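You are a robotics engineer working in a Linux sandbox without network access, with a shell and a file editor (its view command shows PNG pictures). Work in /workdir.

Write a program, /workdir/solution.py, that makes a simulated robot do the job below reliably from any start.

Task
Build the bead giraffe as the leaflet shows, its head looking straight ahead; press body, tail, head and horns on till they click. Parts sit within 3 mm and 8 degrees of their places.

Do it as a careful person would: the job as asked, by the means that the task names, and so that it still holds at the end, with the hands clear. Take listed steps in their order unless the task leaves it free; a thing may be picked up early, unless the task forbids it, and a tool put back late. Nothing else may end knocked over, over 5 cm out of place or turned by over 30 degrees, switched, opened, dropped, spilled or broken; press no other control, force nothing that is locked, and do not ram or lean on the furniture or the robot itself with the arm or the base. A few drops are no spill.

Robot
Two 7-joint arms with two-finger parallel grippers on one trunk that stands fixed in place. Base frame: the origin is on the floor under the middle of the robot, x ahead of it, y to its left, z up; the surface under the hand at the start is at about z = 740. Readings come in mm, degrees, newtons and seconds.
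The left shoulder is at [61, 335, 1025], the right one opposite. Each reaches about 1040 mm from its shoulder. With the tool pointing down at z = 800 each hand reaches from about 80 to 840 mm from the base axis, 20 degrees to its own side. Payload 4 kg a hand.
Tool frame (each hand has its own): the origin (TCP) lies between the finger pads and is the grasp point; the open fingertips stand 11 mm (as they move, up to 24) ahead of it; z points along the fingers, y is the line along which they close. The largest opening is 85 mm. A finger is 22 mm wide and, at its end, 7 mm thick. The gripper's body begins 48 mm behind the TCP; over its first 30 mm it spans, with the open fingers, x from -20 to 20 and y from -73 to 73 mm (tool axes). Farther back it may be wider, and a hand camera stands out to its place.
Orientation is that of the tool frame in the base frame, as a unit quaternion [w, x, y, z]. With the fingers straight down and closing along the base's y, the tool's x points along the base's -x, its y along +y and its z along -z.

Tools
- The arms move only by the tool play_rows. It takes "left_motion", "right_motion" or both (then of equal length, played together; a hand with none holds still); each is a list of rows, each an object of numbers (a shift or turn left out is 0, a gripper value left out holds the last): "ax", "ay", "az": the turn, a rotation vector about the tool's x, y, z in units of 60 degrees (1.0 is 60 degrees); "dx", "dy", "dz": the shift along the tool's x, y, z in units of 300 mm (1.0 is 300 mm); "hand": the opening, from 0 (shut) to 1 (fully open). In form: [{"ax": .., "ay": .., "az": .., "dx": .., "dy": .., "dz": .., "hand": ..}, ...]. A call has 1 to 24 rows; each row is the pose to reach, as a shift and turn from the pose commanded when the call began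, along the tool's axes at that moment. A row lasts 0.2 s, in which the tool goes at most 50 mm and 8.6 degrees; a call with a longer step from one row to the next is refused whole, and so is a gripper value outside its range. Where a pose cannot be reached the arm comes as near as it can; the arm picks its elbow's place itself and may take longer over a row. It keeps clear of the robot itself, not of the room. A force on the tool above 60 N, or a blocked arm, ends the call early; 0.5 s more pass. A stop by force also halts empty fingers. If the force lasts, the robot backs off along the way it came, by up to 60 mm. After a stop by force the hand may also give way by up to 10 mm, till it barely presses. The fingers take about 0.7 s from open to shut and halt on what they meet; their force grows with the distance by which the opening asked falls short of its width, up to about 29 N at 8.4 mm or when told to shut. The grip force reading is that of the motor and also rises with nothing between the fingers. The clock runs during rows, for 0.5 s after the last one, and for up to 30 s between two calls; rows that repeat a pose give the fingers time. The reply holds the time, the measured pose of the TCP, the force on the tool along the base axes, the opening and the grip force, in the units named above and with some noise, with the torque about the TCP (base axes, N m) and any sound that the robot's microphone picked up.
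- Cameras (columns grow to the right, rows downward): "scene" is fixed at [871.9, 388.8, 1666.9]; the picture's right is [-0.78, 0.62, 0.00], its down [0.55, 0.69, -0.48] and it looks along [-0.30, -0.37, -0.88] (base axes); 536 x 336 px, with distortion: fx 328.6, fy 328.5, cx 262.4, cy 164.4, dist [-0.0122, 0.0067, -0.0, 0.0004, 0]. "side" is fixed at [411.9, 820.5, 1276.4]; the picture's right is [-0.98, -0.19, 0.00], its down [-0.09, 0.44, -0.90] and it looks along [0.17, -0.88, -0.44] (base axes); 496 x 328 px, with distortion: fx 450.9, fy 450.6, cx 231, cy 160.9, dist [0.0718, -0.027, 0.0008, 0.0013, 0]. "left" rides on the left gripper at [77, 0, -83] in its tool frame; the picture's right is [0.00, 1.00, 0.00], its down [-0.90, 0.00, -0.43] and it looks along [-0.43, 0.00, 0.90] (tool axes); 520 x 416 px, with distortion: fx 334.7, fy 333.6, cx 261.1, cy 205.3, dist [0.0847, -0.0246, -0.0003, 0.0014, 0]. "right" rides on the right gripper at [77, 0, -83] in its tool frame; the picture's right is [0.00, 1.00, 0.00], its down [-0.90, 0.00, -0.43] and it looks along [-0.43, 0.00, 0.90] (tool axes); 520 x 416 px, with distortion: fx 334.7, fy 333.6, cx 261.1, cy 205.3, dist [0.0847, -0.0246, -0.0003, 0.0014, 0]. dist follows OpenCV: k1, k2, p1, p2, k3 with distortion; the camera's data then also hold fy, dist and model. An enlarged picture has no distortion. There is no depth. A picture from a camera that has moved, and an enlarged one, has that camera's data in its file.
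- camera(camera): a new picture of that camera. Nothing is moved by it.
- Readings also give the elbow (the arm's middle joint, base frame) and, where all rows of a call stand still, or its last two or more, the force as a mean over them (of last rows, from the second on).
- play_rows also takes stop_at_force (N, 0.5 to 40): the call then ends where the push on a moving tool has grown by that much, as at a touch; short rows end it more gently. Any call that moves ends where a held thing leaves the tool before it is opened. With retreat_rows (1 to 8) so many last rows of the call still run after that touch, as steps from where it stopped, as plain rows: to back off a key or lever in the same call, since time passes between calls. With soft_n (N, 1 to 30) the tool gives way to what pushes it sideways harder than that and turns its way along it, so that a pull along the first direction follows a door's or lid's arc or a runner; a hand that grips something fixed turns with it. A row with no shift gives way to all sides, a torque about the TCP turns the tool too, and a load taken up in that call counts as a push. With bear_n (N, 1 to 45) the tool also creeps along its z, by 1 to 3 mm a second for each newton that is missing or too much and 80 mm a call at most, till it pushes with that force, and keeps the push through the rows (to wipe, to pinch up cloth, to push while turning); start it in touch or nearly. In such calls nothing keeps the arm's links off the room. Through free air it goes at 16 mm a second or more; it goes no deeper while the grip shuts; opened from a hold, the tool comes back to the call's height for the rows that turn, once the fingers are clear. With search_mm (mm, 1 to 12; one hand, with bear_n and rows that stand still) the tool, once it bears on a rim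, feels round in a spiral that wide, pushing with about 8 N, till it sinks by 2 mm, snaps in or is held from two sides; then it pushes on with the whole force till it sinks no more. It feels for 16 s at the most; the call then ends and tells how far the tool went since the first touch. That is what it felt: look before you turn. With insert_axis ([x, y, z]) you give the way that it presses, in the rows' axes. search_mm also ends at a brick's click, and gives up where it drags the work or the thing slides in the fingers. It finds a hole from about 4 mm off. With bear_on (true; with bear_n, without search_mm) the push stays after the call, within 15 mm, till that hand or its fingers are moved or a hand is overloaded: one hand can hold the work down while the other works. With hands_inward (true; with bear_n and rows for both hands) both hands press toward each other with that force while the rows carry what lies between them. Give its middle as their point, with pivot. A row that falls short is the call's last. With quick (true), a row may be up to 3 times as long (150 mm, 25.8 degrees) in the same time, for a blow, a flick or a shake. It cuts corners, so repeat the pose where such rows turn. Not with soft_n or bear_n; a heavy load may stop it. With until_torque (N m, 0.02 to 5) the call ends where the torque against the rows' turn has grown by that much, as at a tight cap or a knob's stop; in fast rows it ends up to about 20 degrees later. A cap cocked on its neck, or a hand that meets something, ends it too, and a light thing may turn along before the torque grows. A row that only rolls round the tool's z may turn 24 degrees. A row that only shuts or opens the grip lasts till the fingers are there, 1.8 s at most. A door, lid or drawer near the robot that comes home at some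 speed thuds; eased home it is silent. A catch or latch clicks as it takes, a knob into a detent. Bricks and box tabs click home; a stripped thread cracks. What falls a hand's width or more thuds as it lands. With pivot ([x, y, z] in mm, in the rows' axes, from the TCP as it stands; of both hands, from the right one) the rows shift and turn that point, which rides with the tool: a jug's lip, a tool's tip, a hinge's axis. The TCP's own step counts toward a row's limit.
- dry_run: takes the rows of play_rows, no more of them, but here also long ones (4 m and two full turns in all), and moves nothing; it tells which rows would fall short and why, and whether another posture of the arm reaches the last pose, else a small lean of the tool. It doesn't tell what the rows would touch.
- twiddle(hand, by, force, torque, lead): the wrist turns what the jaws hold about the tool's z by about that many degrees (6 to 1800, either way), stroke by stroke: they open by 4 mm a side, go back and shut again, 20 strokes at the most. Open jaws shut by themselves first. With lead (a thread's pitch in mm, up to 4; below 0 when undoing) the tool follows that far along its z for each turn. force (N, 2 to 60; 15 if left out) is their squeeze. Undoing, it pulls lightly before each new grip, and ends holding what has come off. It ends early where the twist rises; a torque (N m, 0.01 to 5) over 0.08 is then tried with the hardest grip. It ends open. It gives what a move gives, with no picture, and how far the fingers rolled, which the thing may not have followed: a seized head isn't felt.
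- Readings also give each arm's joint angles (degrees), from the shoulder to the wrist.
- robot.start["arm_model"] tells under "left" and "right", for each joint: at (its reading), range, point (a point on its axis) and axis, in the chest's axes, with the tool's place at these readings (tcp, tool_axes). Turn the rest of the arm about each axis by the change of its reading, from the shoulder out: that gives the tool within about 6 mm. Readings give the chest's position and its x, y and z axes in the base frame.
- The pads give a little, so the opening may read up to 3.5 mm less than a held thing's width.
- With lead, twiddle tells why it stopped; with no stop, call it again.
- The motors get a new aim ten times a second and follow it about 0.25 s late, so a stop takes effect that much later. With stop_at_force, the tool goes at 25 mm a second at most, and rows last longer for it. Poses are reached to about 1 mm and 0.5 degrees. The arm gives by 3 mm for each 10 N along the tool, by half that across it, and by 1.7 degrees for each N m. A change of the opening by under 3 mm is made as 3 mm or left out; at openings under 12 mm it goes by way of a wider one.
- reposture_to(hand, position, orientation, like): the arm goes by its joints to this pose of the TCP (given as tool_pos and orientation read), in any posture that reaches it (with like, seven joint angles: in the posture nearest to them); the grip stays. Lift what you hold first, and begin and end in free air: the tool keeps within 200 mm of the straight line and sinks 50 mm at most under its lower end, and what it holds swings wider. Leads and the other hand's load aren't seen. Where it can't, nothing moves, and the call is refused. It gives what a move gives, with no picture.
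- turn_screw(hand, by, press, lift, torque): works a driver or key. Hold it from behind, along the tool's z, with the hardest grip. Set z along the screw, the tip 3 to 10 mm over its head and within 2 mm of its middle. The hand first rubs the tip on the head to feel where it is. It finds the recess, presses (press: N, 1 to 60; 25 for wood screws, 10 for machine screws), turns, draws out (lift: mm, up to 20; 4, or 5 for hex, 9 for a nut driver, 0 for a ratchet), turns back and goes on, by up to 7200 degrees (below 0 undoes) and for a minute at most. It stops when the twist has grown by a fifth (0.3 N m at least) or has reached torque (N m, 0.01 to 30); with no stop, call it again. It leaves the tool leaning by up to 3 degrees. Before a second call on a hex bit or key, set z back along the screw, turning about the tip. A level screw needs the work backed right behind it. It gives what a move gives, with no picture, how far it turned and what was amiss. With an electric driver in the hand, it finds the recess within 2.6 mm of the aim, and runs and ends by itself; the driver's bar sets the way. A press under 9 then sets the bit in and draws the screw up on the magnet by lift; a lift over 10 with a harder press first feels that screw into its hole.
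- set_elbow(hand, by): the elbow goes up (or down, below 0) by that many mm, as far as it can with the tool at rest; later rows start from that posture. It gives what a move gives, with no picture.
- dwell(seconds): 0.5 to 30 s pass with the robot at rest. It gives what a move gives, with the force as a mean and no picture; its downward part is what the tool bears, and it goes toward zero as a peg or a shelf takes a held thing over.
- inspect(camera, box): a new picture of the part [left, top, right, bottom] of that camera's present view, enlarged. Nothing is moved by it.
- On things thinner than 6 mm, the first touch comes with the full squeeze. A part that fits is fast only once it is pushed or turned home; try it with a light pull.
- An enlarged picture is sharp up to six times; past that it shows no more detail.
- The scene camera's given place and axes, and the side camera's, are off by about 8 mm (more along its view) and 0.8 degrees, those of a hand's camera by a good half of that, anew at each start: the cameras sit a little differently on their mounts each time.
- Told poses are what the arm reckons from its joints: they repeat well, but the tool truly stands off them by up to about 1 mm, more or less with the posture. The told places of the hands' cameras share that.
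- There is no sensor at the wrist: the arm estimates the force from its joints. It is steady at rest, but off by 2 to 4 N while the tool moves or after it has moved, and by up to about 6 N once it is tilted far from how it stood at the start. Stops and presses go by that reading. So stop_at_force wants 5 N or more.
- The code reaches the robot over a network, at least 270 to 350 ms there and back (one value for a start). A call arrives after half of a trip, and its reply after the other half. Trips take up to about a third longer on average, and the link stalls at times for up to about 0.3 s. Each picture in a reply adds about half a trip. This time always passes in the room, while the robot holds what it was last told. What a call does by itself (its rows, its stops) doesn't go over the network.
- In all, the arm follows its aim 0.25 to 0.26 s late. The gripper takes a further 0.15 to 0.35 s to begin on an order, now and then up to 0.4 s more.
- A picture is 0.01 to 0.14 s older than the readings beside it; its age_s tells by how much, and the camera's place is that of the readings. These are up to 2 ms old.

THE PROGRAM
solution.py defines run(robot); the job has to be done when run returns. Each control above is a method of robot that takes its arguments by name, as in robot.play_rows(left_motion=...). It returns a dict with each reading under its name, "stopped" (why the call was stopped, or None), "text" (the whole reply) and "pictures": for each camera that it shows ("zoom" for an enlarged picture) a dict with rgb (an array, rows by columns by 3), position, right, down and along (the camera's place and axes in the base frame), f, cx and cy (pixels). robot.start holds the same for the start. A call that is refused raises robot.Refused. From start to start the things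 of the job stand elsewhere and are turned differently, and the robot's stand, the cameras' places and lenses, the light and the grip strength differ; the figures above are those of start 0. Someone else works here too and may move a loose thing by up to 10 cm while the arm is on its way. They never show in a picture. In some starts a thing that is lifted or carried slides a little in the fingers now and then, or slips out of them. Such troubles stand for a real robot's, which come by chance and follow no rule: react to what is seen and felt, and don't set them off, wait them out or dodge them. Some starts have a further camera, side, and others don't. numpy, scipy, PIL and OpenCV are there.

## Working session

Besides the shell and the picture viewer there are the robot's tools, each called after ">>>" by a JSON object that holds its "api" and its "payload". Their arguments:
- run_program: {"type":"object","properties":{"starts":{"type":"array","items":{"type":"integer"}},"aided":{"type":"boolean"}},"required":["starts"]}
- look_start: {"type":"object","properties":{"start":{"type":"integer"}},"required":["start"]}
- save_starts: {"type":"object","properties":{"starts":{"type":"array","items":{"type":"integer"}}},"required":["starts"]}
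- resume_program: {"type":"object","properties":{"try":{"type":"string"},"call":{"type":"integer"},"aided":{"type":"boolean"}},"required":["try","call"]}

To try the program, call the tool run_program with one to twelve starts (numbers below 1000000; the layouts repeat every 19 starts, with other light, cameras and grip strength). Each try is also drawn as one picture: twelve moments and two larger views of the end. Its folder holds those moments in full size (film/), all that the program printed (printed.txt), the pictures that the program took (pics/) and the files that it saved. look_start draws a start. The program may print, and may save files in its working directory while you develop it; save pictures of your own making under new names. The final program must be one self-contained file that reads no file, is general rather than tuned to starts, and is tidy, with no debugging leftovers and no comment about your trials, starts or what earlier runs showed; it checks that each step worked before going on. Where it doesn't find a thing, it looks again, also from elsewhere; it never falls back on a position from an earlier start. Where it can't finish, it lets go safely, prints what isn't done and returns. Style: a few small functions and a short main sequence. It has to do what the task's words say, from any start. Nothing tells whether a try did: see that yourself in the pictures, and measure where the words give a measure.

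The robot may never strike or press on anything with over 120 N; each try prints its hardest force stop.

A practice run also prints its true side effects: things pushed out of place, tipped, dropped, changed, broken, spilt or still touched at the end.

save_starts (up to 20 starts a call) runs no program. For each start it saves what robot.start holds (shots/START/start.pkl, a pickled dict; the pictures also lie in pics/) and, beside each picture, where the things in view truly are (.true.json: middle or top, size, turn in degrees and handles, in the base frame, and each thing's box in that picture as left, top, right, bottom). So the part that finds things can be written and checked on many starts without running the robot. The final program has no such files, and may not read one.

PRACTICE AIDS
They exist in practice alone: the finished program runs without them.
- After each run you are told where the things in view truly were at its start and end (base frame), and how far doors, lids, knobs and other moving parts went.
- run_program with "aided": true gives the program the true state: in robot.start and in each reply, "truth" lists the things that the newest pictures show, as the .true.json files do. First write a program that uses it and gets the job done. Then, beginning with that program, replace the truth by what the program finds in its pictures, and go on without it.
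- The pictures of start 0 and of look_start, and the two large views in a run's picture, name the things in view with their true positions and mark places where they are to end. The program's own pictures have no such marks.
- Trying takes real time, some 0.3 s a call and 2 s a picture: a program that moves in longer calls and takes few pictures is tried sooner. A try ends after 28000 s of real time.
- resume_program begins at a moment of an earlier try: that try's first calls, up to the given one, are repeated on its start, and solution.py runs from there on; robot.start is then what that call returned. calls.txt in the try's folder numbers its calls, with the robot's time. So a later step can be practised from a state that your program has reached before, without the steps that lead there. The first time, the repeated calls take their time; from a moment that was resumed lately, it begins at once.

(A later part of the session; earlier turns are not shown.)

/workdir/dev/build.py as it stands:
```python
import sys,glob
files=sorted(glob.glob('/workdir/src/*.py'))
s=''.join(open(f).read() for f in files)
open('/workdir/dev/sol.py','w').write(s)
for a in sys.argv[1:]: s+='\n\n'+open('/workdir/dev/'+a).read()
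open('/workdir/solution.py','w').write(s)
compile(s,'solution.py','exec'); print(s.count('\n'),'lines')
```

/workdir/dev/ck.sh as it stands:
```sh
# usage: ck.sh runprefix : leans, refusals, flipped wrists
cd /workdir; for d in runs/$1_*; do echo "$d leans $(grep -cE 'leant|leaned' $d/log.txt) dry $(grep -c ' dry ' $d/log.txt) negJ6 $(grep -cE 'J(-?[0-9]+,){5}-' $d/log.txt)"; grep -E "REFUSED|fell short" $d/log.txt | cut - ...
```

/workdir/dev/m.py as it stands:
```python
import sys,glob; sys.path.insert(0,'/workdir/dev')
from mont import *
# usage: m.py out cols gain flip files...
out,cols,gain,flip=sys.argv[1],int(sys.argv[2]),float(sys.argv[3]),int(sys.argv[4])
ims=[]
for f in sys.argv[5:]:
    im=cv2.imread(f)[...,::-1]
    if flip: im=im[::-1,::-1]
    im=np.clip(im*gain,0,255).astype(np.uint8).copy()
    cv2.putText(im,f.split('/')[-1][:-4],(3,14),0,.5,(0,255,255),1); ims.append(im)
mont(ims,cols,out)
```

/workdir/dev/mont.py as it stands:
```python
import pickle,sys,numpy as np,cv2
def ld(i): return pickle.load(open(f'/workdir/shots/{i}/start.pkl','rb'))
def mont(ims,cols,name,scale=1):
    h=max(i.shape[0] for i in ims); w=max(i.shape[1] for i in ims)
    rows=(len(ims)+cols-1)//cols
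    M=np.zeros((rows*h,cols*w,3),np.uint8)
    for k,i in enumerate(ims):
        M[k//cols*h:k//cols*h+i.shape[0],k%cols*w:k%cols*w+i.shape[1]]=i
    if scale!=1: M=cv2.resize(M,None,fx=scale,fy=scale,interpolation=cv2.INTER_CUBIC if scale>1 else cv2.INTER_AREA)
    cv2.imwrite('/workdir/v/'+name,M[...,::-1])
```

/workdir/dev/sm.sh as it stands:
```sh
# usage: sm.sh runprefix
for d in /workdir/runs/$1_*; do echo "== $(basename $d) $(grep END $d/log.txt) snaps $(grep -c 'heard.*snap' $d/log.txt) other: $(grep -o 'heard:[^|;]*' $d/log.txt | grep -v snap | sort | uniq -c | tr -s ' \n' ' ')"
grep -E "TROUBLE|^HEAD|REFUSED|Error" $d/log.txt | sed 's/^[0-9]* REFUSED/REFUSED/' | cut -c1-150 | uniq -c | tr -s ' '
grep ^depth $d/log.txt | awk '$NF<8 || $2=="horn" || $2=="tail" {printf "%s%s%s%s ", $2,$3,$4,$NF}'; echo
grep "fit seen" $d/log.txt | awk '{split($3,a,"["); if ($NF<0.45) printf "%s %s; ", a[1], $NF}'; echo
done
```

>>> {"api": "run_program", "payload": {"starts": [61,67,80,85,86,89]}}

```text
start 61: the program ran to its end; ended at 2198 s after 1067 calls; force stops 0; side effects: none; picture: runs/047_start61/film.png
truly, at the start (base frame, mm): giraffe base middle [462.0, 98.0, 791.0], turned 36.0 degrees; hoof bead middle [576.0, 35.0, 754.0], turned -68.0 degrees; leg bead middle [782.0, 84.0, 768.0], turned -101.0 degrees; hoof bead middle [476.0, 270.0, 748.0], turned 53.0 degrees; leg bead middle [799.0, 310.0, 768.0], turned 42.0 degrees; hoof bead middle [583.0, 133.0, 754.0], turned 143.0 degrees; leg bead middle [783.0, 268.0, 768.0], turned -64.0 degrees; hoof bead middle [597.0, 341.0, 754.0], turned 176.0 degrees; leg bead middle [633.0, 224.0, 768.0], turned -76.0 degrees; neck bead middle [560.0, 234.0, 754.0], turned 173.0 degrees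; neck bead middle [363.0, -43.0, 748.0], turned -12.0 degrees; neck bead middle [501.0, -12.0, 751.0], turned -169.0 degrees; neck bead middle [615.0, 39.0, 754.0], turned -94.0 degrees; neck bead middle [734.0, 257.0, 754.0], turned 167.0 degrees; neck bead middle [672.0, 159.0, 754.0], turned 177.0 degrees; giraffe body middle [764.0, 165.0, 773.0], turned -178.0 degrees
truly, at the end (base frame, mm): giraffe base middle [424.0, 101.0, 787.0], turned 30.0 degrees; hoof bead middle [462.0, 101.0, 768.0], turned 69.0 degrees; hoof bead middle [389.0, 96.0, 768.0], turned 137.0 degrees; leg bead middle [388.0, 97.0, 798.0], turned -67.0 degrees; hoof bead middle [443.0, 134.0, 768.0], turned 177.0 degrees; leg bead middle [462.0, 101.0, 798.0], turned -176.0 degrees; hoof bead middle [403.0, 72.0, 768.0], turned 113.0 degrees; leg bead middle [443.0, 134.0, 798.0], turned 112.0 degrees; neck bead middle [452.0, 117.0, 866.0], turned 3.0 degrees; neck bead middle [453.0, 117.0, 882.0], turned 179.0 degrees; neck bead middle [453.0, 118.0, 930.0], turned 85.0 degrees; neck bead middle [452.0, 118.0, 914.0], turned 68.0 degrees; neck bead middle [453.0, 117.0, 898.0], turned 71.0 degrees; neck bead middle [453.0, 118.0, 946.0], turned -90.0 degrees; giraffe body middle [424.0, 101.0, 894.0], turned 30.0 degrees; giraffe head middle [459.0, 121.0, 969.0], turned 30.0 degrees
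The giraffe is built.

start 67: the program ran to its end; ended at 1947 s after 1000 calls; force stops 0; side effects: none; picture: runs/047_start67/film.png
truly, at the start (base frame, mm): giraffe base middle [616.0, 46.0, 793.0], turned 21.0 degrees; hoof bead middle [592.0, 290.0, 754.0], turned 22.0 degrees; leg bead middle [750.0, 10.0, 768.0], turned -154.0 degrees; hoof bead middle [611.0, 202.0, 754.0], turned -86.0 degrees; leg bead middle [687.0, 213.0, 768.0], turned 84.0 degrees; hoof bead middle [491.0, 122.0, 748.0], turned 2.0 degrees; leg bead middle [858.0, 216.0, 768.0], turned -175.0 degrees; hoof bead middle [509.0, 292.0, 748.0], turned -170.0 degrees; leg bead middle [770.0, 266.0, 768.0], turned 112.0 degrees; neck bead middle [504.0, -48.0, 748.0], turned -94.0 degrees; neck bead middle [492.0, -171.0, 748.0], turned 144.0 degrees; neck bead middle [489.0, 18.0, 748.0], turned 13.0 degrees; neck bead middle [656.0, -138.0, 754.0], turned -90.0 degrees; neck bead middle [867.0, 159.0, 751.0], turned -82.0 degrees; neck bead middle [687.0, -87.0, 754.0], turned -58.0 degrees; giraffe body middle [791.0, 124.0, 773.0], turned 78.0 degrees
truly, at the end (base frame, mm): giraffe base middle [614.0, 45.0, 793.0], turned 22.0 degrees; hoof bead middle [579.0, 46.0, 774.0], turned 177.0 degrees; leg bead middle [637.0, 75.0, 804.0], turned 133.0 degrees; hoof bead middle [652.0, 40.0, 774.0], turned -61.0 degrees; leg bead middle [651.0, 41.0, 804.0], turned -120.0 degrees; hoof bead middle [638.0, 75.0, 774.0], turned 77.0 degrees; leg bead middle [589.0, 20.0, 804.0], turned -178.0 degrees; hoof bead middle [589.0, 20.0, 774.0], turned 107.0 degrees; leg bead middle [578.0, 46.0, 804.0], turned 64.0 degrees; neck bead middle [644.0, 58.0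, 904.0], turned 126.0 degrees; neck bead middle [644.0, 58.0, 952.0], turned 32.0 degrees; neck bead middle [644.0, 58.0, 872.0], turned -34.0 degrees; neck bead middle [645.0, 58.0, 920.0], turned -106.0 degrees; neck bead middle [644.0, 58.0, 936.0], turned -155.0 degrees; neck bead middle [644.0, 58.0, 888.0], turned -46.0 degrees; giraffe body middle [614.0, 45.0, 900.0], turned 22.0 degrees
The giraffe is built.

start 80: the program ran to its end; ended at 2374 s after 1170 calls; force stops 0; side effects: none; picture: runs/047_start80/film.png
truly, at the start (base frame, mm): giraffe base middle [462.0, 98.0, 791.0], turned 36.0 degrees; hoof bead middle [576.0, 35.0, 754.0], turned -68.0 degrees; leg bead middle [782.0, 84.0, 768.0], turned -101.0 degrees; hoof bead middle [476.0, 270.0, 748.0], turned 53.0 degrees; leg bead middle [799.0, 310.0, 768.0], turned 42.0 degrees; hoof bead middle [583.0, 133.0, 754.0], turned 143.0 degrees; leg bead middle [783.0, 268.0, 768.0], turned -64.0 degrees; hoof bead middle [597.0, 341.0, 754.0], turned 176.0 degrees; leg bead middle [633.0, 224.0, 768.0], turned -76.0 degrees; neck bead middle [560.0, 234.0, 754.0], turned 173.0 degrees; neck bead middle [363.0, -43.0, 748.0], turned -12.0 degrees; neck bead middle [501.0, -12.0, 751.0], turned -169.0 degrees; neck bead middle [615.0, 39.0, 754.0], turned -94.0 degrees; neck bead middle [734.0, 257.0, 754.0], turned 167.0 degrees; neck bead middle [672.0, 159.0, 754.0], turned 177.0 degrees; giraffe body middle [764.0, 165.0, 773.0], turned -178.0 degrees
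truly, at the end (base frame, mm): giraffe base middle [423.0, 104.0, 787.0], turned 28.0 degrees; hoof bead middle [461.0, 103.0, 768.0], turned -154.0 degrees; leg bead middle [388.0, 101.0, 798.0], turned 142.0 degrees; hoof bead middle [388.0, 101.0, 768.0], turned -71.0 degrees; leg bead middle [401.0, 76.0, 798.0], turned 22.0 degrees; hoof bead middle [444.0, 136.0, 768.0], turned -116.0 degrees; leg bead middle [462.0, 103.0, 798.0], turned -174.0 degrees; hoof bead middle [401.0, 76.0, 768.0], turned -108.0 degrees; leg bead middle [444.0, 136.0, 798.0], turned -25.0 degrees; neck bead middle [452.0, 119.0, 866.0], turned -18.0 degrees; neck bead middle [452.0, 119.0, 882.0], turned 150.0 degrees; neck bead middle [453.0, 120.0, 930.0], turned 140.0 degrees; neck bead middle [452.0, 119.0, 914.0], turned -75.0 degrees; neck bead middle [452.0, 119.0, 898.0], turned 94.0 degrees; neck bead middle [452.0, 119.0, 946.0], turned -85.0 degrees; giraffe body middle [423.0, 104.0, 894.0], turned 28.0 degrees
The giraffe is built.

start 85: the program ran to its end; ended at 1585 s after 817 calls; force stops 0; side effects: none; picture: runs/047_start85/film.png
truly, at the start (base frame, mm): giraffe base middle [535.0, 105.0, 793.0], turned -90.0 degrees; hoof bead middle [446.0, 348.0, 748.0], turned 9.0 degrees; leg bead middle [751.0, 284.0, 768.0], turned -10.0 degrees; hoof bead middle [371.0, 100.0, 748.0], turned 11.0 degrees; leg bead middle [615.0, 86.0, 768.0], turned 152.0 degrees; hoof bead middle [341.0, 289.0, 748.0], turned 62.0 degrees; leg bead middle [604.0, 293.0, 768.0], turned -165.0 degrees; hoof bead middle [427.0, 121.0, 748.0], turned -119.0 degrees; leg bead middle [655.0, 220.0, 768.0], turned -63.0 degrees; neck bead middle [538.0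, 209.0, 754.0], turned 53.0 degrees; neck bead middle [447.0, -103.0, 748.0], turned 167.0 degrees; neck bead middle [418.0, 2.0, 748.0], turned -29.0 degrees; neck bead middle [362.0, -78.0, 748.0], turned -164.0 degrees; neck bead middle [750.0, 198.0, 754.0], turned -98.0 degrees; neck bead middle [587.0, 228.0, 754.0], turned 131.0 degrees; giraffe body middle [704.0, 114.0, 773.0], turned 89.0 degrees
truly, at the end (base frame, mm): giraffe base middle [534.0, 108.0, 793.0], turned -90.0 degrees; hoof bead middle [549.0, 141.0, 774.0], turned 35.0 degrees; leg bead middle [521.0, 141.0, 804.0], turned -137.0 degrees; hoof bead middle [515.0, 75.0, 774.0], turned 139.0 degrees; leg bead middle [553.0, 75.0, 804.0], turned 172.0 degrees; hoof bead middle [521.0, 141.0, 774.0], turned -143.0 degrees; leg bead middle [549.0, 140.0, 804.0], turned 61.0 degrees; hoof bead middle [554.0, 75.0, 774.0], turned 38.0 degrees; leg bead middle [515.0, 75.0, 804.0], turned 160.0 degrees; neck bead middle [534.0, 75.0, 872.0], turned 22.0 degrees; neck bead middle [534.0, 75.0, 920.0], turned 11.0 degrees; neck bead middle [534.0, 75.0, 904.0], turned -2.0 degrees; neck bead middle [535.0, 75.0, 952.0], turned -113.0 degrees; neck bead middle [535.0, 75.0, 936.0], turned 173.0 degrees; neck bead middle [534.0, 75.0, 888.0], turned -157.0 degrees; giraffe body middle [534.0, 108.0, 900.0], turned -90.0 degrees
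The giraffe is built.

start 86: the program ran to its end; ended at 1811 s after 904 calls; force stops 0; side effects: none; picture: runs/047_start86/film.png
truly, at the start (base frame, mm): giraffe base middle [616.0, 46.0, 793.0], turned 21.0 degrees; hoof bead middle [592.0, 290.0, 754.0], turned 22.0 degrees; leg bead middle [750.0, 10.0, 768.0], turned -154.0 degrees; hoof bead middle [611.0, 202.0, 754.0], turned -86.0 degrees; leg bead middle [687.0, 213.0, 768.0], turned 84.0 degrees; hoof bead middle [491.0, 122.0, 748.0], turned 2.0 degrees; leg bead middle [858.0, 216.0, 768.0], turned -175.0 degrees; hoof bead middle [509.0, 292.0, 748.0], turned -170.0 degrees; leg bead middle [770.0, 266.0, 768.0], turned 112.0 degrees; neck bead middle [504.0, -48.0, 748.0], turned -94.0 degrees; neck bead middle [492.0, -171.0, 748.0], turned 144.0 degrees; neck bead middle [489.0, 18.0, 748.0], turned 13.0 degrees; neck bead middle [656.0, -138.0, 754.0], turned -90.0 degrees; neck bead middle [867.0, 159.0, 751.0], turned -82.0 degrees; neck bead middle [687.0, -87.0, 754.0], turned -58.0 degrees; giraffe body middle [791.0, 124.0, 773.0], turned 78.0 degrees
truly, at the end (base frame, mm): giraffe base middle [619.0, 49.0, 793.0], turned 23.0 degrees; hoof bead middle [583.0, 49.0, 774.0], turned -147.0 degrees; leg bead middle [642.0, 80.0, 804.0], turned 120.0 degrees; hoof bead middle [657.0, 44.0, 774.0], turned -177.0 degrees; leg bead middle [657.0, 44.0, 804.0], turned -29.0 degrees; hoof bead middle [643.0, 79.0, 774.0], turned 98.0 degrees; leg bead middle [595.0, 23.0, 804.0], turned 108.0 degrees; hoof bead middle [594.0, 23.0, 774.0], turned -61.0 degrees; leg bead middle [584.0, 50.0, 804.0], turned -30.0 degrees; neck bead middle [650.0, 62.0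, 904.0], turned -125.0 degrees; neck bead middle [650.0, 62.0, 952.0], turned 134.0 degrees; neck bead middle [649.0, 62.0, 872.0], turned -18.0 degrees; neck bead middle [650.0, 62.0, 920.0], turned -161.0 degrees; neck bead middle [650.0, 62.0, 936.0], turned -120.0 degrees; neck bead middle [650.0, 62.0, 888.0], turned -155.0 degrees; giraffe body middle [619.0, 49.0, 900.0], turned 23.0 degrees
The giraffe is built.

start 89: the program ran to its end; ended at 1782 s after 889 calls; force stops 0; side effects: none; picture: runs/047_start89/film.png
truly, at the start (base frame, mm): giraffe base middle [550.0, 87.0, 793.0], turned 50.0 degrees; hoof bead middle [524.0, 305.0, 754.0], turned -84.0 degrees; leg bead middle [753.0, 149.0, 768.0], turned -4.0 degrees; hoof bead middle [356.0, 81.0, 748.0], turned -62.0 degrees; leg bead middle [703.0, 230.0, 768.0], turned -30.0 degrees; hoof bead middle [563.0, 203.0, 754.0], turned -163.0 degrees; leg bead middle [596.0, 258.0, 768.0], turned -35.0 degrees; hoof bead middle [445.0, 267.0, 750.0], turned 89.0 degrees; leg bead middle [696.0, 306.0, 768.0], turned -12.0 degrees; neck bead middle [543.0, 247.0, 754.0], turned 14.0 degrees; neck bead middle [412.0, 50.0, 748.0], turned -117.0 degrees; neck bead middle [561.0, -56.0, 754.0], turned -177.0 degrees; neck bead middle [405.0, 148.0, 748.0], turned -74.0 degrees; neck bead middle [739.0, -27.0, 754.0], turned -100.0 degrees; neck bead middle [753.0, 33.0, 754.0], turned -161.0 degrees; giraffe body middle [685.0, 125.0, 819.0], turned -84.0 degrees
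truly, at the end (base frame, mm): giraffe base middle [549.0, 85.0, 793.0], turned 50.0 degrees; hoof bead middle [517.0, 69.0, 774.0], turned -49.0 degrees; leg bead middle [517.0, 69.0, 804.0], turned -109.0 degrees; hoof bead middle [585.0, 98.0, 774.0], turned 81.0 degrees; leg bead middle [585.0, 98.0, 804.0], turned 116.0 degrees; hoof bead middle [556.0, 122.0, 774.0], turned -114.0 degrees; leg bead middle [556.0, 122.0, 804.0], turned 13.0 degrees; hoof bead middle [539.0, 51.0, 774.0], turned 5.0 degrees; leg bead middle [538.0, 51.0, 804.0], turned -9.0 degrees; neck bead middle [570.0, 110.0, 904.0], turned -110.0 degrees; neck bead middle [571.0, 111.0, 888.0], turned -5.0 degrees; neck bead middle [570.0, 110.0, 872.0], turned -151.0 degrees; neck bead middle [570.0, 110.0, 920.0], turned -106.0 degrees; neck bead middle [570.0, 110.0, 936.0], turned -78.0 degrees; neck bead middle [570.0, 110.0, 952.0], turned 81.0 degrees; giraffe body middle [549.0, 85.0, 900.0], turned 50.0 degrees
The giraffe is built.
```

```bash
cd /workdir; bash dev/sm.sh 047; bash dev/ck.sh 047; cat dev/fin.sh; cd runs; for d in 047*; do ls $d/pics/*zoom.png | awk -F/ '{print $3}' | sort -n | tail -3 | sed "s#^#$d/pics/#"; done > /tmp/l.txt; python3 ../dev/m.py a.png 6 1 1 $(cat /tmp/l.txt); cd ..; python3 -c "
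import cv2; im=cv2.imread('v/a.png'); cv2.imwrite('v/a.png',cv2.resize(im,None,fx=.55,fy=.55,interpolation=cv2.INTER_AREA))"
```

```text
== 047_start61 END real 2000 cpu 198 MB 284 snaps 5 other: 
 1 TROUBLE the horn would not go on


== 047_start67 END real 1664 cpu 113 MB 285 snaps 5 other: 
 1 TROUBLE the leg slipped
 1 TROUBLE the body has slid in the fingers
 1 TROUBLE the orange is not where it was


== 047_start80 END real 2197 cpu 220 MB 279 snaps 5 other: 
 1 TROUBLE the hoof slipped
 1 TROUBLE the leg slipped
 1 TROUBLE the orange slipped
 1 TROUBLE the horn would not go on

hoof 0.40; 
== 047_start85 END real 1485 cpu 100 MB 282 snaps 5 other: 
 1 TROUBLE the body is not where it was


== 047_start86 END real 1629 cpu 107 MB 279 snaps 5 other: 

horn 0.41; 
== 047_start89 END real 1551 cpu 114 MB 287 snaps 5 other:  1 heard: thud 
 1 TROUBLE the orange slipped
 1 TROUBLE the yellow has slid in the fingers
 1 TROUBLE the yellow slipped

yellow 0.38; 
runs/047_start61 leans 0 dry 0 negJ6 0
runs/047_start67 leans 0 dry 3 negJ6 0
runs/047_start80 leans 0 dry 0 negJ6 7
runs/047_start85 leans 0 dry 2 negJ6 0
runs/047_start86 leans 0 dry 1 negJ6 0
runs/047_start89 leans 0 dry 0 negJ6 0
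# usage: fin.sh runprefix : the last two overlays of each start
cd /workdir; f=""; for d in runs/$1_*; do f="$f $(ls $d/ov/*.jpg | tail -3 | sed -n '1p;3p')"; done; python3 dev/m.py a.png 4 1 0 $f
```

View /workdir/v/a.png

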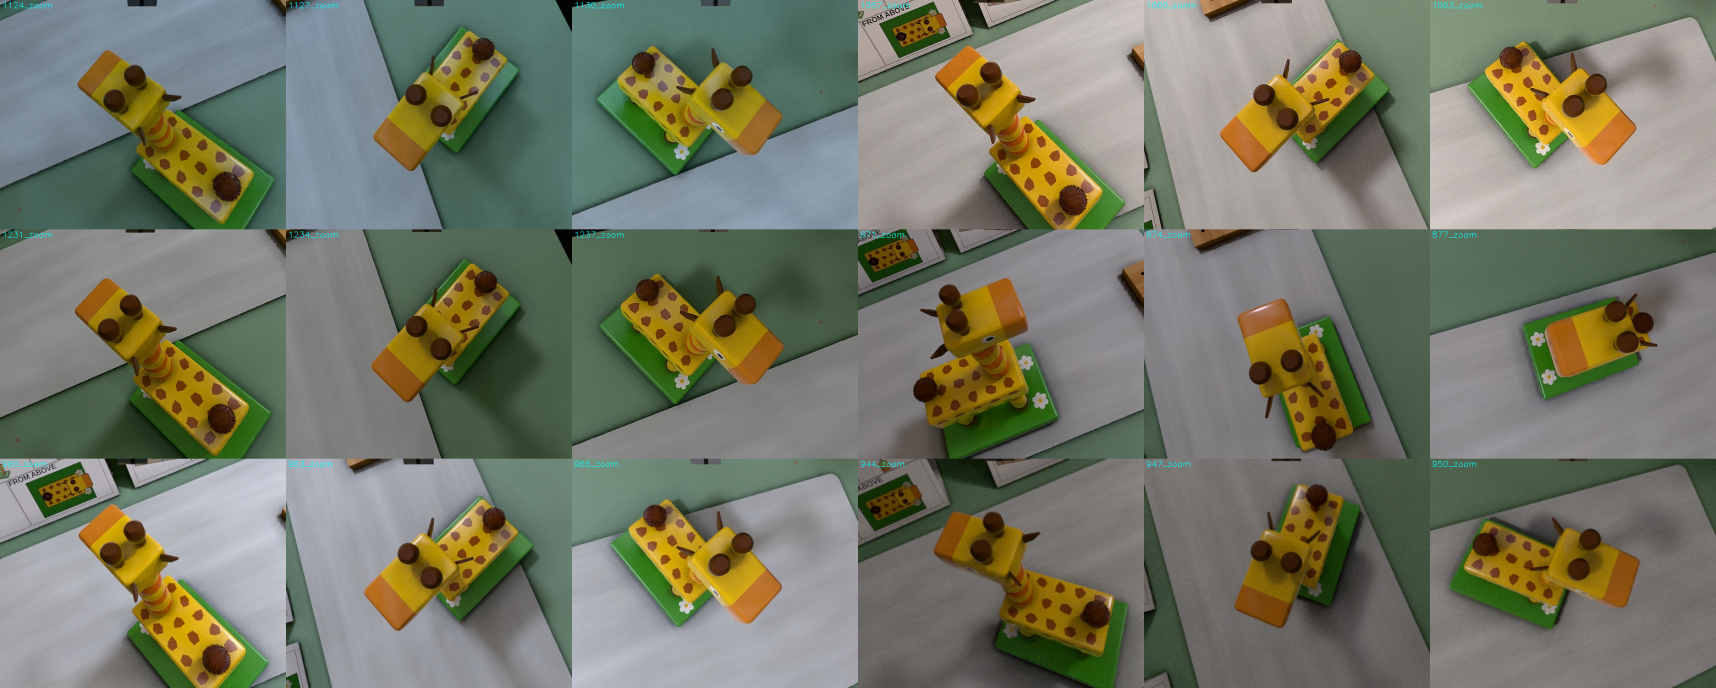

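```bash
cd /workdir; python3 dev/build.py >/dev/null; for r in 047_start61 047_start80; do echo == $r; awk '/CHECKPOINT.*17 head/{p=1} p' runs/$r/log.txt | grep -E "^LOAD|engage>feel|TROUBLE|CHECKP|mount>pick>grip|sight_giraffe base" | sed 's/stopped in row.*/STOP/; s/J[-0-9,]* //; s/slide_on>engage>//; s/  fit sight_giraffe base//; s/t0.0 s0.00//' | cut -c1-120 | head -62; awk '/CHECKPOINT.*17 head/{p=1} p' runs/$r/log.txt | grep -B1 "pick>spread\|pick>use" | grep plan_mount; done
```

```text
== 047_start61
CHECKPOINT 779 17 head
790 t1671 mount>pick>grip r 3 [553.1 -75.3 771.7] F [-0.8  0.6  2.8] o 12.7 
LOAD horn 797 mouth [-0.4 -0.   0. ] turn [-0.   0.6  0. ] m 0.59
[423.5 102.4 750. ] y30.3  moved [-1.5  0.4  0. ] [ 0. -0.  0.] match 0.61
[423.8 102.4 750. ] y30.3  moved [ 0.3 -0.   0. ] [ 0.  0. -0.] match 0.88
804 t1700 feel r 18 [ 471.4   96.1 1013.9] F [0.4 1.6 0.8] o 12.7 STOP
LOAD horn 808 mouth [-0.7 -0.1  0. ] turn [-0.1  0.6  0. ] m 0.61
[423.4 102.5 750. ] y30.2  moved [-0.3  0.1  0. ] [ 0.   0.  -0.1] match 0.62
[423.7 102.3 750. ] y30.2  moved [ 0.3 -0.2  0. ] [ 0.  0. -0.] match 0.88
815 t1720 feel r 19 [ 471.5   96.3 1006.8] F [0.  0.5 0.7] o 12.7 
[424.1 101.3 750. ] y30.3  moved [ 0.4 -1.   0. ] [ 0.  -0.   0.2] match 0.55
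[424.4 100.8 750. ] y30.3  moved [ 0.2 -0.5  0. ] [0. 0. 0.] match 0.70
CHECKPOINT 833 18 horn
841 t1773 mount>pick>grip r 3 [ 692.6 -130.8  771.8] F [-0.9 -0.3  1.5] o 12.7 
LOAD horn 852 mouth [-4.3 -0.2  0.2] turn [0.  8.2 0. ] m 0.77
[423.9 101.7 750. ] y30.6  moved [-0.5  0.9  0. ] [0.  0.  0.2] match 0.56
[423.8 102.  750. ] y30.6  moved [-0.2  0.4  0. ] [ 0.  0. -0.] match 0.56
859 t1813 feel r 19 [ 457.3  110.4 1012.7] F [1.2 1.2 0.1] o 12.7 STOP
LOAD horn 863 mouth [-2.2  0.   0. ] turn [-0.   1.1  0. ] m 0.75
[424.  101.7 750. ] y30.5  moved [ 0.2 -0.3  0. ] [ 0.  0. -0.] match 0.60
[423.9 102.  750. ] y30.5  moved [-0.1  0.3  0. ] [ 0.  0. -0.] match 0.60
870 t1830 feel r 18 [ 458.3  108.9 1013.1] F [1.1 2.1 2.3] o 12.7 STOP
LOAD horn 874 mouth [-0.2 -0.1  0. ] turn [ 0. -0.  0.] m 0.75
[424.2 101.5 750. ] y30.6  moved [ 0.2 -0.5  0. ] [0. 0. 0.] match 0.59
[424.1 101.7 750. ] y30.6  moved [-0.1  0.3  0. ] [ 0.  0. -0.] match 0.59
881 t1848 feel r 19 [ 458.9  108.1 1013.4] F [0.6 0.  1.3] o 12.7 STOP
LOAD horn 885 mouth [-0.6  0.3  0. ] turn [0.  0.3 0. ] m 0.68
[424.  101.2 750. ] y30.5  moved [-0.1 -0.5  0. ] [ 0.  0. -0.] match 0.54
[423.9 101.7 750. ] y30.5  moved [-0.1  0.5  0. ] [ 0.  0. -0.] match 0.56
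892 t1866 feel r 19 [ 458.   109.1 1013. ] F [-0.2  1.7  2.2] o 12.7 STOP
LOAD horn 896 mouth [ 0.3 -0.2 -0. ] turn [-0.  -0.2  0. ] m 0.71
[423.6 101.6 750. ] y30.3  moved [-0.2 -0.1  0. ] [ 0.   0.  -0.2] match 0.59
[423.7 102.  750. ] y30.3  moved [0.  0.3 0. ] [ 0.  0. -0.] match 0.58
903 t1883 feel r 19 [ 459.   108.7 1013.1] F [1.  1.8 0.7] o 12.7 STOP
LOAD horn 907 mouth [0.5 0.1 0. ] turn [-0.  -0.3  0. ] m 0.73
[424.4 101.5 750. ] y30.7  moved [ 0.7 -0.5  0. ] [0.  0.  0.4] match 0.56
[424.1 101.9 750. ] y30.7  moved [-0.3  0.3  0. ] [ 0.  0. -0.] match 0.56
914 t1901 feel r 18 [ 457.8  108.5 1013. ] F [0.5 2.2 1.3] o 12.7 STOP
LOAD horn 918 mouth [-0.4 -0.4  0. ] turn [-0.   0.1  0. ] m 0.75
[423.6 101.6 750. ] y30.2  moved [-0.6 -0.3  0. ] [ 0.   0.  -0.5] match 0.55
[423.7 102.  750. ] y30.2  moved [0.1 0.4 0. ] [ 0.  0. -0.] match 0.56
925 t1919 feel r 18 [ 459.7  108.4 1013.3] F [1.6 0.3 2.1] o 12.7 STOP
LOAD horn 929 mouth [-0.3  0.5 -0. ] turn [0.  0.2 0. ] m 0.68
[424.7 101.7 750. ] y30.6  moved [ 1.1 -0.2  0. ] [0.  0.  0.5] match 0.54
[424.4 102.  750. ] y30.6  moved [-0.3  0.3  0. ] [ 0.  0. -0.] match 0.52
936 t1936 feel r 18 [ 457.8  108.8 1012.9] F [2.5 1.  0.5] o 12.7 STOP
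LOAD horn 940 mouth [ 0.3 -0.2  0. ] turn [-0.  -0.3  0. ] m 0.72
[423.8 101.4 750. ] y30.3  moved [-0.6 -0.6  0. ] [ 0.   0.  -0.3] match 0.55
[423.8 102.  750. ] y30.3  moved [0.1 0.6 0. ] [0. 0. 0.] match 0.55
947 t1954 feel r 19 [ 458.4  107.3 1013.4] F [1.  0.7 0.1] o 12.7 STOP
LOAD horn 951 mouth [-0.  -0.2  0. ] turn [ 0. -0.  0.] m 0.74
[423.5 101.1 750. ] y30.1  moved [-0.3 -0.9  0. ] [ 0.   0.  -0.2] match 0.54
[423.5 101.8 750. ] y30.2  moved [-0.1  0.8  0. ] [0. 0. 0.] match 0.53
958 t1972 feel r 19 [ 458.9  109.  1012.8] F [0.7 1.7 1.7] o 12.7 STOP
LOAD horn 962 mouth [0.4 0.3 0. ] turn [ 0.  -0.2  0. ] m 0.73
[424.4 101.7 750. ] y30.6  moved [ 0.9 -0.1  0. ] [0.  0.  0.4] match 0.57
[424.3 101.9 750. ] y30.6  moved [-0.1  0.2  0. ] [ 0.  0. -0.] match 0.55
969 t1990 feel r 19 [ 459.4  107.1 1013.2] F [1.2 1.8 1.1] o 12.7 STOP
LOAD horn 973 mouth [-0.3  0.4 -0. ] turn [ 0.1  0.1 -0. ] m 0.67
[424.6 101.4 750. ] y30.9  moved [ 0.3 -0.5  0. ] [0.  0.  0.3] match 0.53
[424.6 101.5 750. ] y30.9  moved [-0.  0.  0.] [ 0.  0. -0.] match 0.55
980 t2008 feel r 18 [ 458.1  109.9 1012.5] F [0.6 0.5 1.8] o 12.7 STOP
  plan_mount cpu0 r c1.9 w12 tip[-4.5  0.  16. ] lean1/90 b48 horn[ 692.6 -133.1  752.2] y-158.3 t89.2 s0.63
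  plan_mount cpu0 r c1.6 w12 tip[-5.5  0.   9.2] lean58/20 b54 horn[ 692.8 -131.6  753.7] y96.6 t77.7 s0.76
== 047_start80
CHECKPOINT 884 17 head
892 t1854 mount>pick>grip l 3 [549.1 -72.9 770.8] F [-3.  -2.1 -0.8] o 12.9 
LOAD horn 899 mouth [ 0.6 -0.4  0. ] turn [-0.1 -0.1  0. ] m 0.67
[423.7 104.4 750. ] y28.3  moved [0.4 0.1 0. ] [-0. -0.  0.] match 0.58
[424.4 105.5 750. ] y28.3  moved [0.7 1.1 0. ] [ 0.  0. -0.] match 0.79
906 t1883 feel l 18 [ 450.2  100.2 1016.8] F [-0.3 -2.2  2.1] o 12.9 
[423.3 104.6 750. ] y28.1  moved [-1.  -0.9 -0. ] [ 0.  -0.  -0.2] match 0.57
[422.6 104.6 750. ] y28.1  moved [-0.7  0.   0. ] [-0. -0. -0.] match 0.74
CHECKPOINT 922 18 horn
935 t1945 mount>pick>grip r 3 [ 692.1 -130.   772.1] F [ 2.4  0.1 -0.1] o 12.9 
LOAD horn 946 mouth [-3.4 -0.7  0.2] turn [-0.2  8.1  0. ] m 0.70
[423.8 104.2 750. ] y28.4  moved [ 1.2 -0.4  0. ] [0.  0.  0.4] match 0.62
[423.7 104.4 750. ] y28.4  moved [-0.1  0.2  0. ] [ 0.  0. -0.] match 0.56
953 t1984 feel r 18 [ 457.4  111.9 1012.5] F [-0.4  0.5  2.8] o 12.9 STOP
LOAD horn 957 mouth [-1.7  0.1  0. ] turn [-0.1  1.   0. ] m 0.69
[424.  103.8 750. ] y28.8  moved [ 0.2 -0.6  0. ] [0.  0.  0.3] match 0.59
[423.9 103.9 750. ] y28.7  moved [-0.1  0.1  0. ] [ 0.  0. -0.] match 0.54
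964 t2001 feel r 18 [ 457.9  110.3 1012.5] F [ 1.3 -0.5  2.1] o 12.9 STOP
LOAD horn 968 mouth [-0.2  0.   0. ] turn [-0.1  0.2  0. ] m 0.67
[424.  103.6 750. ] y28.8  moved [ 0.1 -0.3  0. ] [0.  0.  0.1] match 0.56
[424.  103.9 750. ] y28.8  moved [-0.   0.4  0. ] [ 0.  0. -0.] match 0.56
975 t2019 feel r 18 [ 458.6  109.1 1012.6] F [ 0.4 -0.7  2.7] o 12.9 STOP
LOAD horn 979 mouth [0.  0.2 0. ] turn [-0.  -0.1 -0. ] m 0.68
[423.8 103.9 750. ] y28.6  moved [-0.1  0.   0. ] [ 0.   0.  -0.2] match 0.62
[423.9 104.1 750. ] y28.6  moved [0.1 0.1 0. ] [ 0.  0. -0.] match 0.56
986 t2036 feel r 19 [ 457.6  110.9 1012.4] F [-0.4  2.1  3.4] o 12.9 STOP
LOAD horn 990 mouth [ 0.2 -0.1  0. ] turn [-0.1 -0.2 -0. ] m 0.68
[424.1 103.6 750. ] y28.7  moved [ 0.2 -0.5  0. ] [0.  0.  0.1] match 0.56
[423.9 103.8 750. ] y28.6  moved [-0.1  0.3  0. ] [ 0.  0. -0.] match 0.54
997 t2053 feel r 18 [ 458.4  110.7 1012.6] F [-1.  -0.6  4.6] o 12.9 STOP
LOAD horn 1001 mouth [ 0.2 -0.1  0. ] turn [-0.1 -0.2 -0. ] m 0.69
[424.4 104.  750. ] y29.1  moved [0.5 0.1 0. ] [0.  0.  0.4] match 0.56
[424.3 104.  750. ] y29.0  moved [-0.1  0.1  0. ] [ 0.  0. -0.] match 0.54
1008 t2071 feel r 19 [ 457.2  110.2 1012.5] F [-0.2 -0.2  2.5] o 12.9 STOP
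LOAD horn 1012 mouth [-0.2 -0.2 -0. ] turn [-0.1  0.2  0. ] m 0.70
[423.6 103.8 750. ] y28.7  moved [-0.7 -0.2  0. ] [ 0.   0.  -0.4] match 0.56
[423.7 103.9 750. ] y28.6  moved [0.2 0.1 0. ] [ 0.  0. -0.] match 0.54
1019 t2088 feel r 18 [ 458.6  109.9 1012.5] F [2.9 0.9 3.6] o 12.9 STOP
LOAD horn 1023 mouth [-0.3  0.1  0. ] turn [-0.1  0.1 -0. ] m 0.67
[424.5 103.3 750. ] y29.2  moved [ 0.8 -0.6  0. ] [0.  0.  0.5] match 0.51
[424.3 103.7 750. ] y29.2  moved [-0.2  0.4  0. ] [ 0.  0. -0.] match 0.52
1030 t2105 feel r 18 [ 457.1  110.9 1012.3] F [-0.4  0.5  3.1] o 12.9 STOP
LOAD horn 1034 mouth [0.6 0.  0. ] turn [-0.1 -0.4 -0. ] m 0.71
[423.7 103.2 750. ] y28.7  moved [-0.6 -0.5  0. ] [ 0.   0.  -0.5] match 0.53
[423.9 103.8 750. ] y28.6  moved [0.2 0.6 0. ] [ 0.  0. -0.] match 0.50
1041 t2122 feel r 18 [ 457.1  109.5 1013.2] F [1.3 0.5 2.5] o 12.9 STOP
LOAD horn 1045 mouth [-0.8  0.   0. ] turn [-0.1  0.4  0. ] m 0.67
[423.2 103.9 750. ] y28.2  moved [-0.7  0.   0. ] [ 0.   0.  -0.5] match 0.57
[423.4 104.1 750. ] y28.2  moved [0.2 0.2 0. ] [ 0.  0. -0.] match 0.53
1052 t2140 feel r 19 [ 457.8  110.6 1011.8] F [-1.3 -1.2  3.4] o 12.9 STOP
LOAD horn 1056 mouth [1.1 0.1 0. ] turn [ 0.  -0.7 -0. ] m 0.73
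[423.9 103.9 750. ] y28.5  moved [ 0.4 -0.2  0. ] [0.  0.  0.3] match 0.55
[423.9 104.  750. ] y28.5  moved [0.  0.1 0. ] [ 0.  0. -0.] match 0.49
1063 t2157 feel r 18 [ 458.5  108.6 1012.5] F [0.3 0.4 2. ] o 12.9 STOP
LOAD horn 1067 mouth [-0.5  0.1  0. ] turn [-0.   0.3  0. ] m 0.69
[424.2 103.8 750. ] y28.3  moved [ 0.3 -0.2  0. ] [ 0.   0.  -0.2] match 0.54
[424.2 103.9 750. ] y28.3  moved [-0.   0.1  0. ] [ 0.  0. -0.] match 0.50
1074 t2175 feel r 18 [ 457.   111.5 1012.1] F [-1.1 -1.1  2.3] o 12.9 STOP
TROUBLE the horn would not go on
1112 t2261 mount>pick>grip r 3 [ 687.8 -142.3  771.1] F [0.1 0.2 2.5] o 12.9 
LOAD horn 1121 mouth [-2.3 -0.2  0. ] turn [ 0.  -0.3  0. ] m 0.75
[423.4 104.3 750. ] y27.3  moved [-0.8  0.3  0. ] [ 0.  0. -1.] match 0.57
  plan_mount cpu0 l c1.1 w12 tip[-5.5  0.   9.2] lean58/20 b54 horn[562.5 -74.2 753.7] y-15.2 t77.8 s0.69
  plan_mount cpu0 r c2.1 w12 tip[-5.5  0.   9.2] lean58/20 b54 horn[ 691.8 -129.8  753.7] y107.5 t77.7 s0.70
```

```bash
cd /workdir; grep -v "fit fitted" runs/047_start61/log.txt | awk '/^833 /{p=1} p' | head -48 | sed 's/J[-0-9,]* //; s/stopped in row.*/STOP/' | cut -c1-140; awk '/TROUBLE the horn/{p=1} p' runs/047_start61/log.txt | grep -E "plan_|LOAD|engage>|snap" | sed 's/J[-0-9,]* //; s/stopped in row.*/STOP/' | cut -c1-140; cd runs/047_start61; ls ov | awk '$1>="0840" && $1<"0890"' | tr '\n' ' '; python3 ../../dev/m.py a.png 3 1.2 0 ov/0852.jpg ov/0863.jpg ov/0874.jpg ov/0855.jpg ov/0856.jpg ov/0867.jpg
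```

```text
833 inspect seen>zoom>zoom 
  fit seen horn[458.4 108.4 998.2] y30.3 t0.0 s0.00 moved [ 0.5 -0.3  0. ] [ 0. -0. -0.] match 0.48
CHECKPOINT 833 18 horn
  plan_mount cpu0 r c1.9 w12 tip[-4.5  0.  16. ] lean1/90 b48 horn[ 692.6 -133.1  752.2] y-158.3 t89.2 s0.63
834 t1756 pick>spread>grip r 3 [ 458.3  109.4 1058.5] F [-0.4  0.2  1.8] o 24.7 
836 t1761 mount>pick>travel r 20 [ 603.8  -69.8 1057.8] F [-2.6  1.6  0.6] o 24.7 
837 t1766 mount>pick>travel r 20 [ 692.9 -131.7  826.4] F [-0.5  1.4  1.8] o 24.7 
838 inspect pick>zoom>zoom 
  fit pick horn[ 692.5 -131.4  752.2] y74.5 t89.2 s0.63 moved [-0.1  1.7 -0. ] [-0.   0.  -0.4] match 0.72
839 t1768 mount>pick>glide r 6 [ 692.9 -130.4  795.7] F [-1.  -0.2  0.9] o 24.7 
840 t1771 mount>pick>feel r 9 [ 692.6 -130.8  771.6] F [-0.9 -0.4  1.2] o 24.7 
841 t1773 mount>pick>grip r 3 [ 692.6 -130.8  771.8] F [-0.9 -0.3  1.5] o 12.7 
842 t1776 mount>pick>glide r 7 [ 692.4 -130.7  797.5] F [-1.5  1.   0.2] o 12.7 
844 t1781 approach>visit>travel r 20 [568.1 -22.9 796.2] F [-1.6  1.2  4.3] o 12.7 
845 t1782 approach>visit>travel r 1 [568.1 -22.9 796.7] F [-1.7  1.2  4.2] o 12.7 
847 t1787 engage>approach>travel r 20 [ 504.5    1.7 1043.7] F [-1.4  0.6  1.7] o 12.7 
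848 t1792 engage>approach>travel r 20 [ 392.1   75.9 1051.2] F [-0.5  0.4  0.6] o 12.7 
849 t1797 engage>approach>travel r 20 [ 457.4  108.7 1041.8] F [1.1 1.7 1.3] o 12.7 
LINEUP horn
851 t1799 line_up>visit>travel r 4 [ 457.4  108.8 1042. ] F [1.2 1.7 1.3] o 12.7 
852 inspect sight_load>zoom>zoom 
LOAD horn 852 mouth [-4.3 -0.2  0.2] turn [0.  8.2 0. ] m 0.77
854 t1804 line_up>visit>travel r 8 [ 457.2  108.9 1031.7] F [ 0.9  2.4 -0.5] o 12.7 
855 inspect sight_giraffe>zoom>zoom 
  fit sight_giraffe base[423.9 101.7 750. ] y30.6 t0.0 s0.00 moved [-0.5  0.9  0. ] [0.  0.  0.2] match 0.56
856 inspect sight_giraffe>zoom>zoom 
  fit sight_giraffe base[423.8 102.  750. ] y30.6 t0.0 s0.00 moved [-0.2  0.4  0. ] [ 0.  0. -0.] match 0.56
857 t1807 slide_on>engage>glide r 2 [ 456.5  110.2 1029.8] F [ 0.7  2.4 -0.2] o 12.7 
858 t1810 slide_on>engage>glide r 6 [ 456.6  110.4 1017.4] F [ 0.9  1.5 -0.6] o 12.7 
859 t1813 slide_on>engage>feel r 19 [ 457.3  110.4 1012.7] F [1.2 1.2 0.1] o 12.7 STOP
860 t1815 slide_on>engage>glide r 6 [ 457.   110.1 1030.4] F [ 1.4  0.2 -0.8] o 12.7 
LINEUP horn
862 t1817 line_up>visit>travel r 4 [ 457.4  111.2 1045.3] F [2.1 1.9 1.4] o 12.7 
863 inspect sight_load>zoom>zoom 
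LOAD horn 863 mouth [-2.2  0.   0. ] turn [-0.   1.1  0. ] m 0.75
865 t1821 line_up>visit>travel r 4 [ 458.2  108.9 1035.1] F [0.9 0.8 1.5] o 12.7 
866 inspect sight_giraffe>zoom>zoom 
  fit sight_giraffe base[424.  101.7 750. ] y30.5 t0.0 s0.00 moved [ 0.2 -0.3  0. ] [ 0.  0. -0.] match 0.60
867 inspect sight_giraffe>zoom>zoom 
  fit sight_giraffe base[423.9 102.  750. ] y30.5 t0.0 s0.00 moved [-0.1  0.3  0. ] [ 0.  0. -0.] match 0.60
868 t1824 slide_on>engage>glide r 2 [ 458.3  108.9 1033. ] F [1.1 0.4 1.4] o 12.7 
869 t1826 slide_on>engage>glide r 6 [ 458.1  109.2 1019.9] F [1.  1.6 1.1] o 12.7 
870 t1830 slide_on>engage>feel r 18 [ 458.3  108.9 1013.1] F [1.1 2.1 2.3] o 12.7 STOP
871 t1832 slide_on>engage>glide r 7 [ 458.5  108.9 1032.8] F [ 1.4  1.2 -0.5] o 12.7 
LINEUP horn
873 t1834 line_up>visit>travel r 4 [ 458.7  109.  1047.9] F [ 1.   1.1 -0.1] o 12.7 
874 inspect sight_load>zoom>zoom 
LOAD horn 874 mouth [-0.2 -0.1  0. ] turn [ 0. -0.  0.] m 0.75
  plan_mount cpu0 r c1.6 w12 tip[-5.5  0.   9.2] lean58/20 b54 horn[ 692.8 -131.6  753.7] y96.6 t77.7 s0.76
1023 t2103 engage>approach>travel r 20 [ 407.2   69.5 1080.2] F [0.  0.5 0.7] o 12.7 
1024 t2108 engage>approach>travel r 20 [ 434.8  133.6 1057.8] F [-1.9  0.   1.5] o 12.7 
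LOAD horn 1027 mouth [ 0.  -0.2 -0. ] turn [0.  0.3 0. ] m 0.68
1032 t2119 slide_on>engage>glide r 2 [ 436.3  132.2 1043.3] F [-1.   0.1  1.9] o 12.7 
1033 t2121 slide_on>engage>glide r 6 [ 436.2  132.3 1029.9] F [-1.2  1.6  2.3] o 12.7 
1034 t2126 slide_on>engage>feel r 18 [ 435.7  132.8 1015.8] F [-1.8  1.4  4.4] o 12.7 
1050 t2158 build>press>push r 3 [ 445.6  129.5 1027.8] F [-2.1  3.2 17.3] o 0.0 heard: snap
0852.jpg 0855.jpg 0856.jpg 0863.jpg 0866.jpg 0867.jpg 0874.jpg 0877.jpg 0878.jpg 0885.jpg 0888.jpg 0889.jpg 
```

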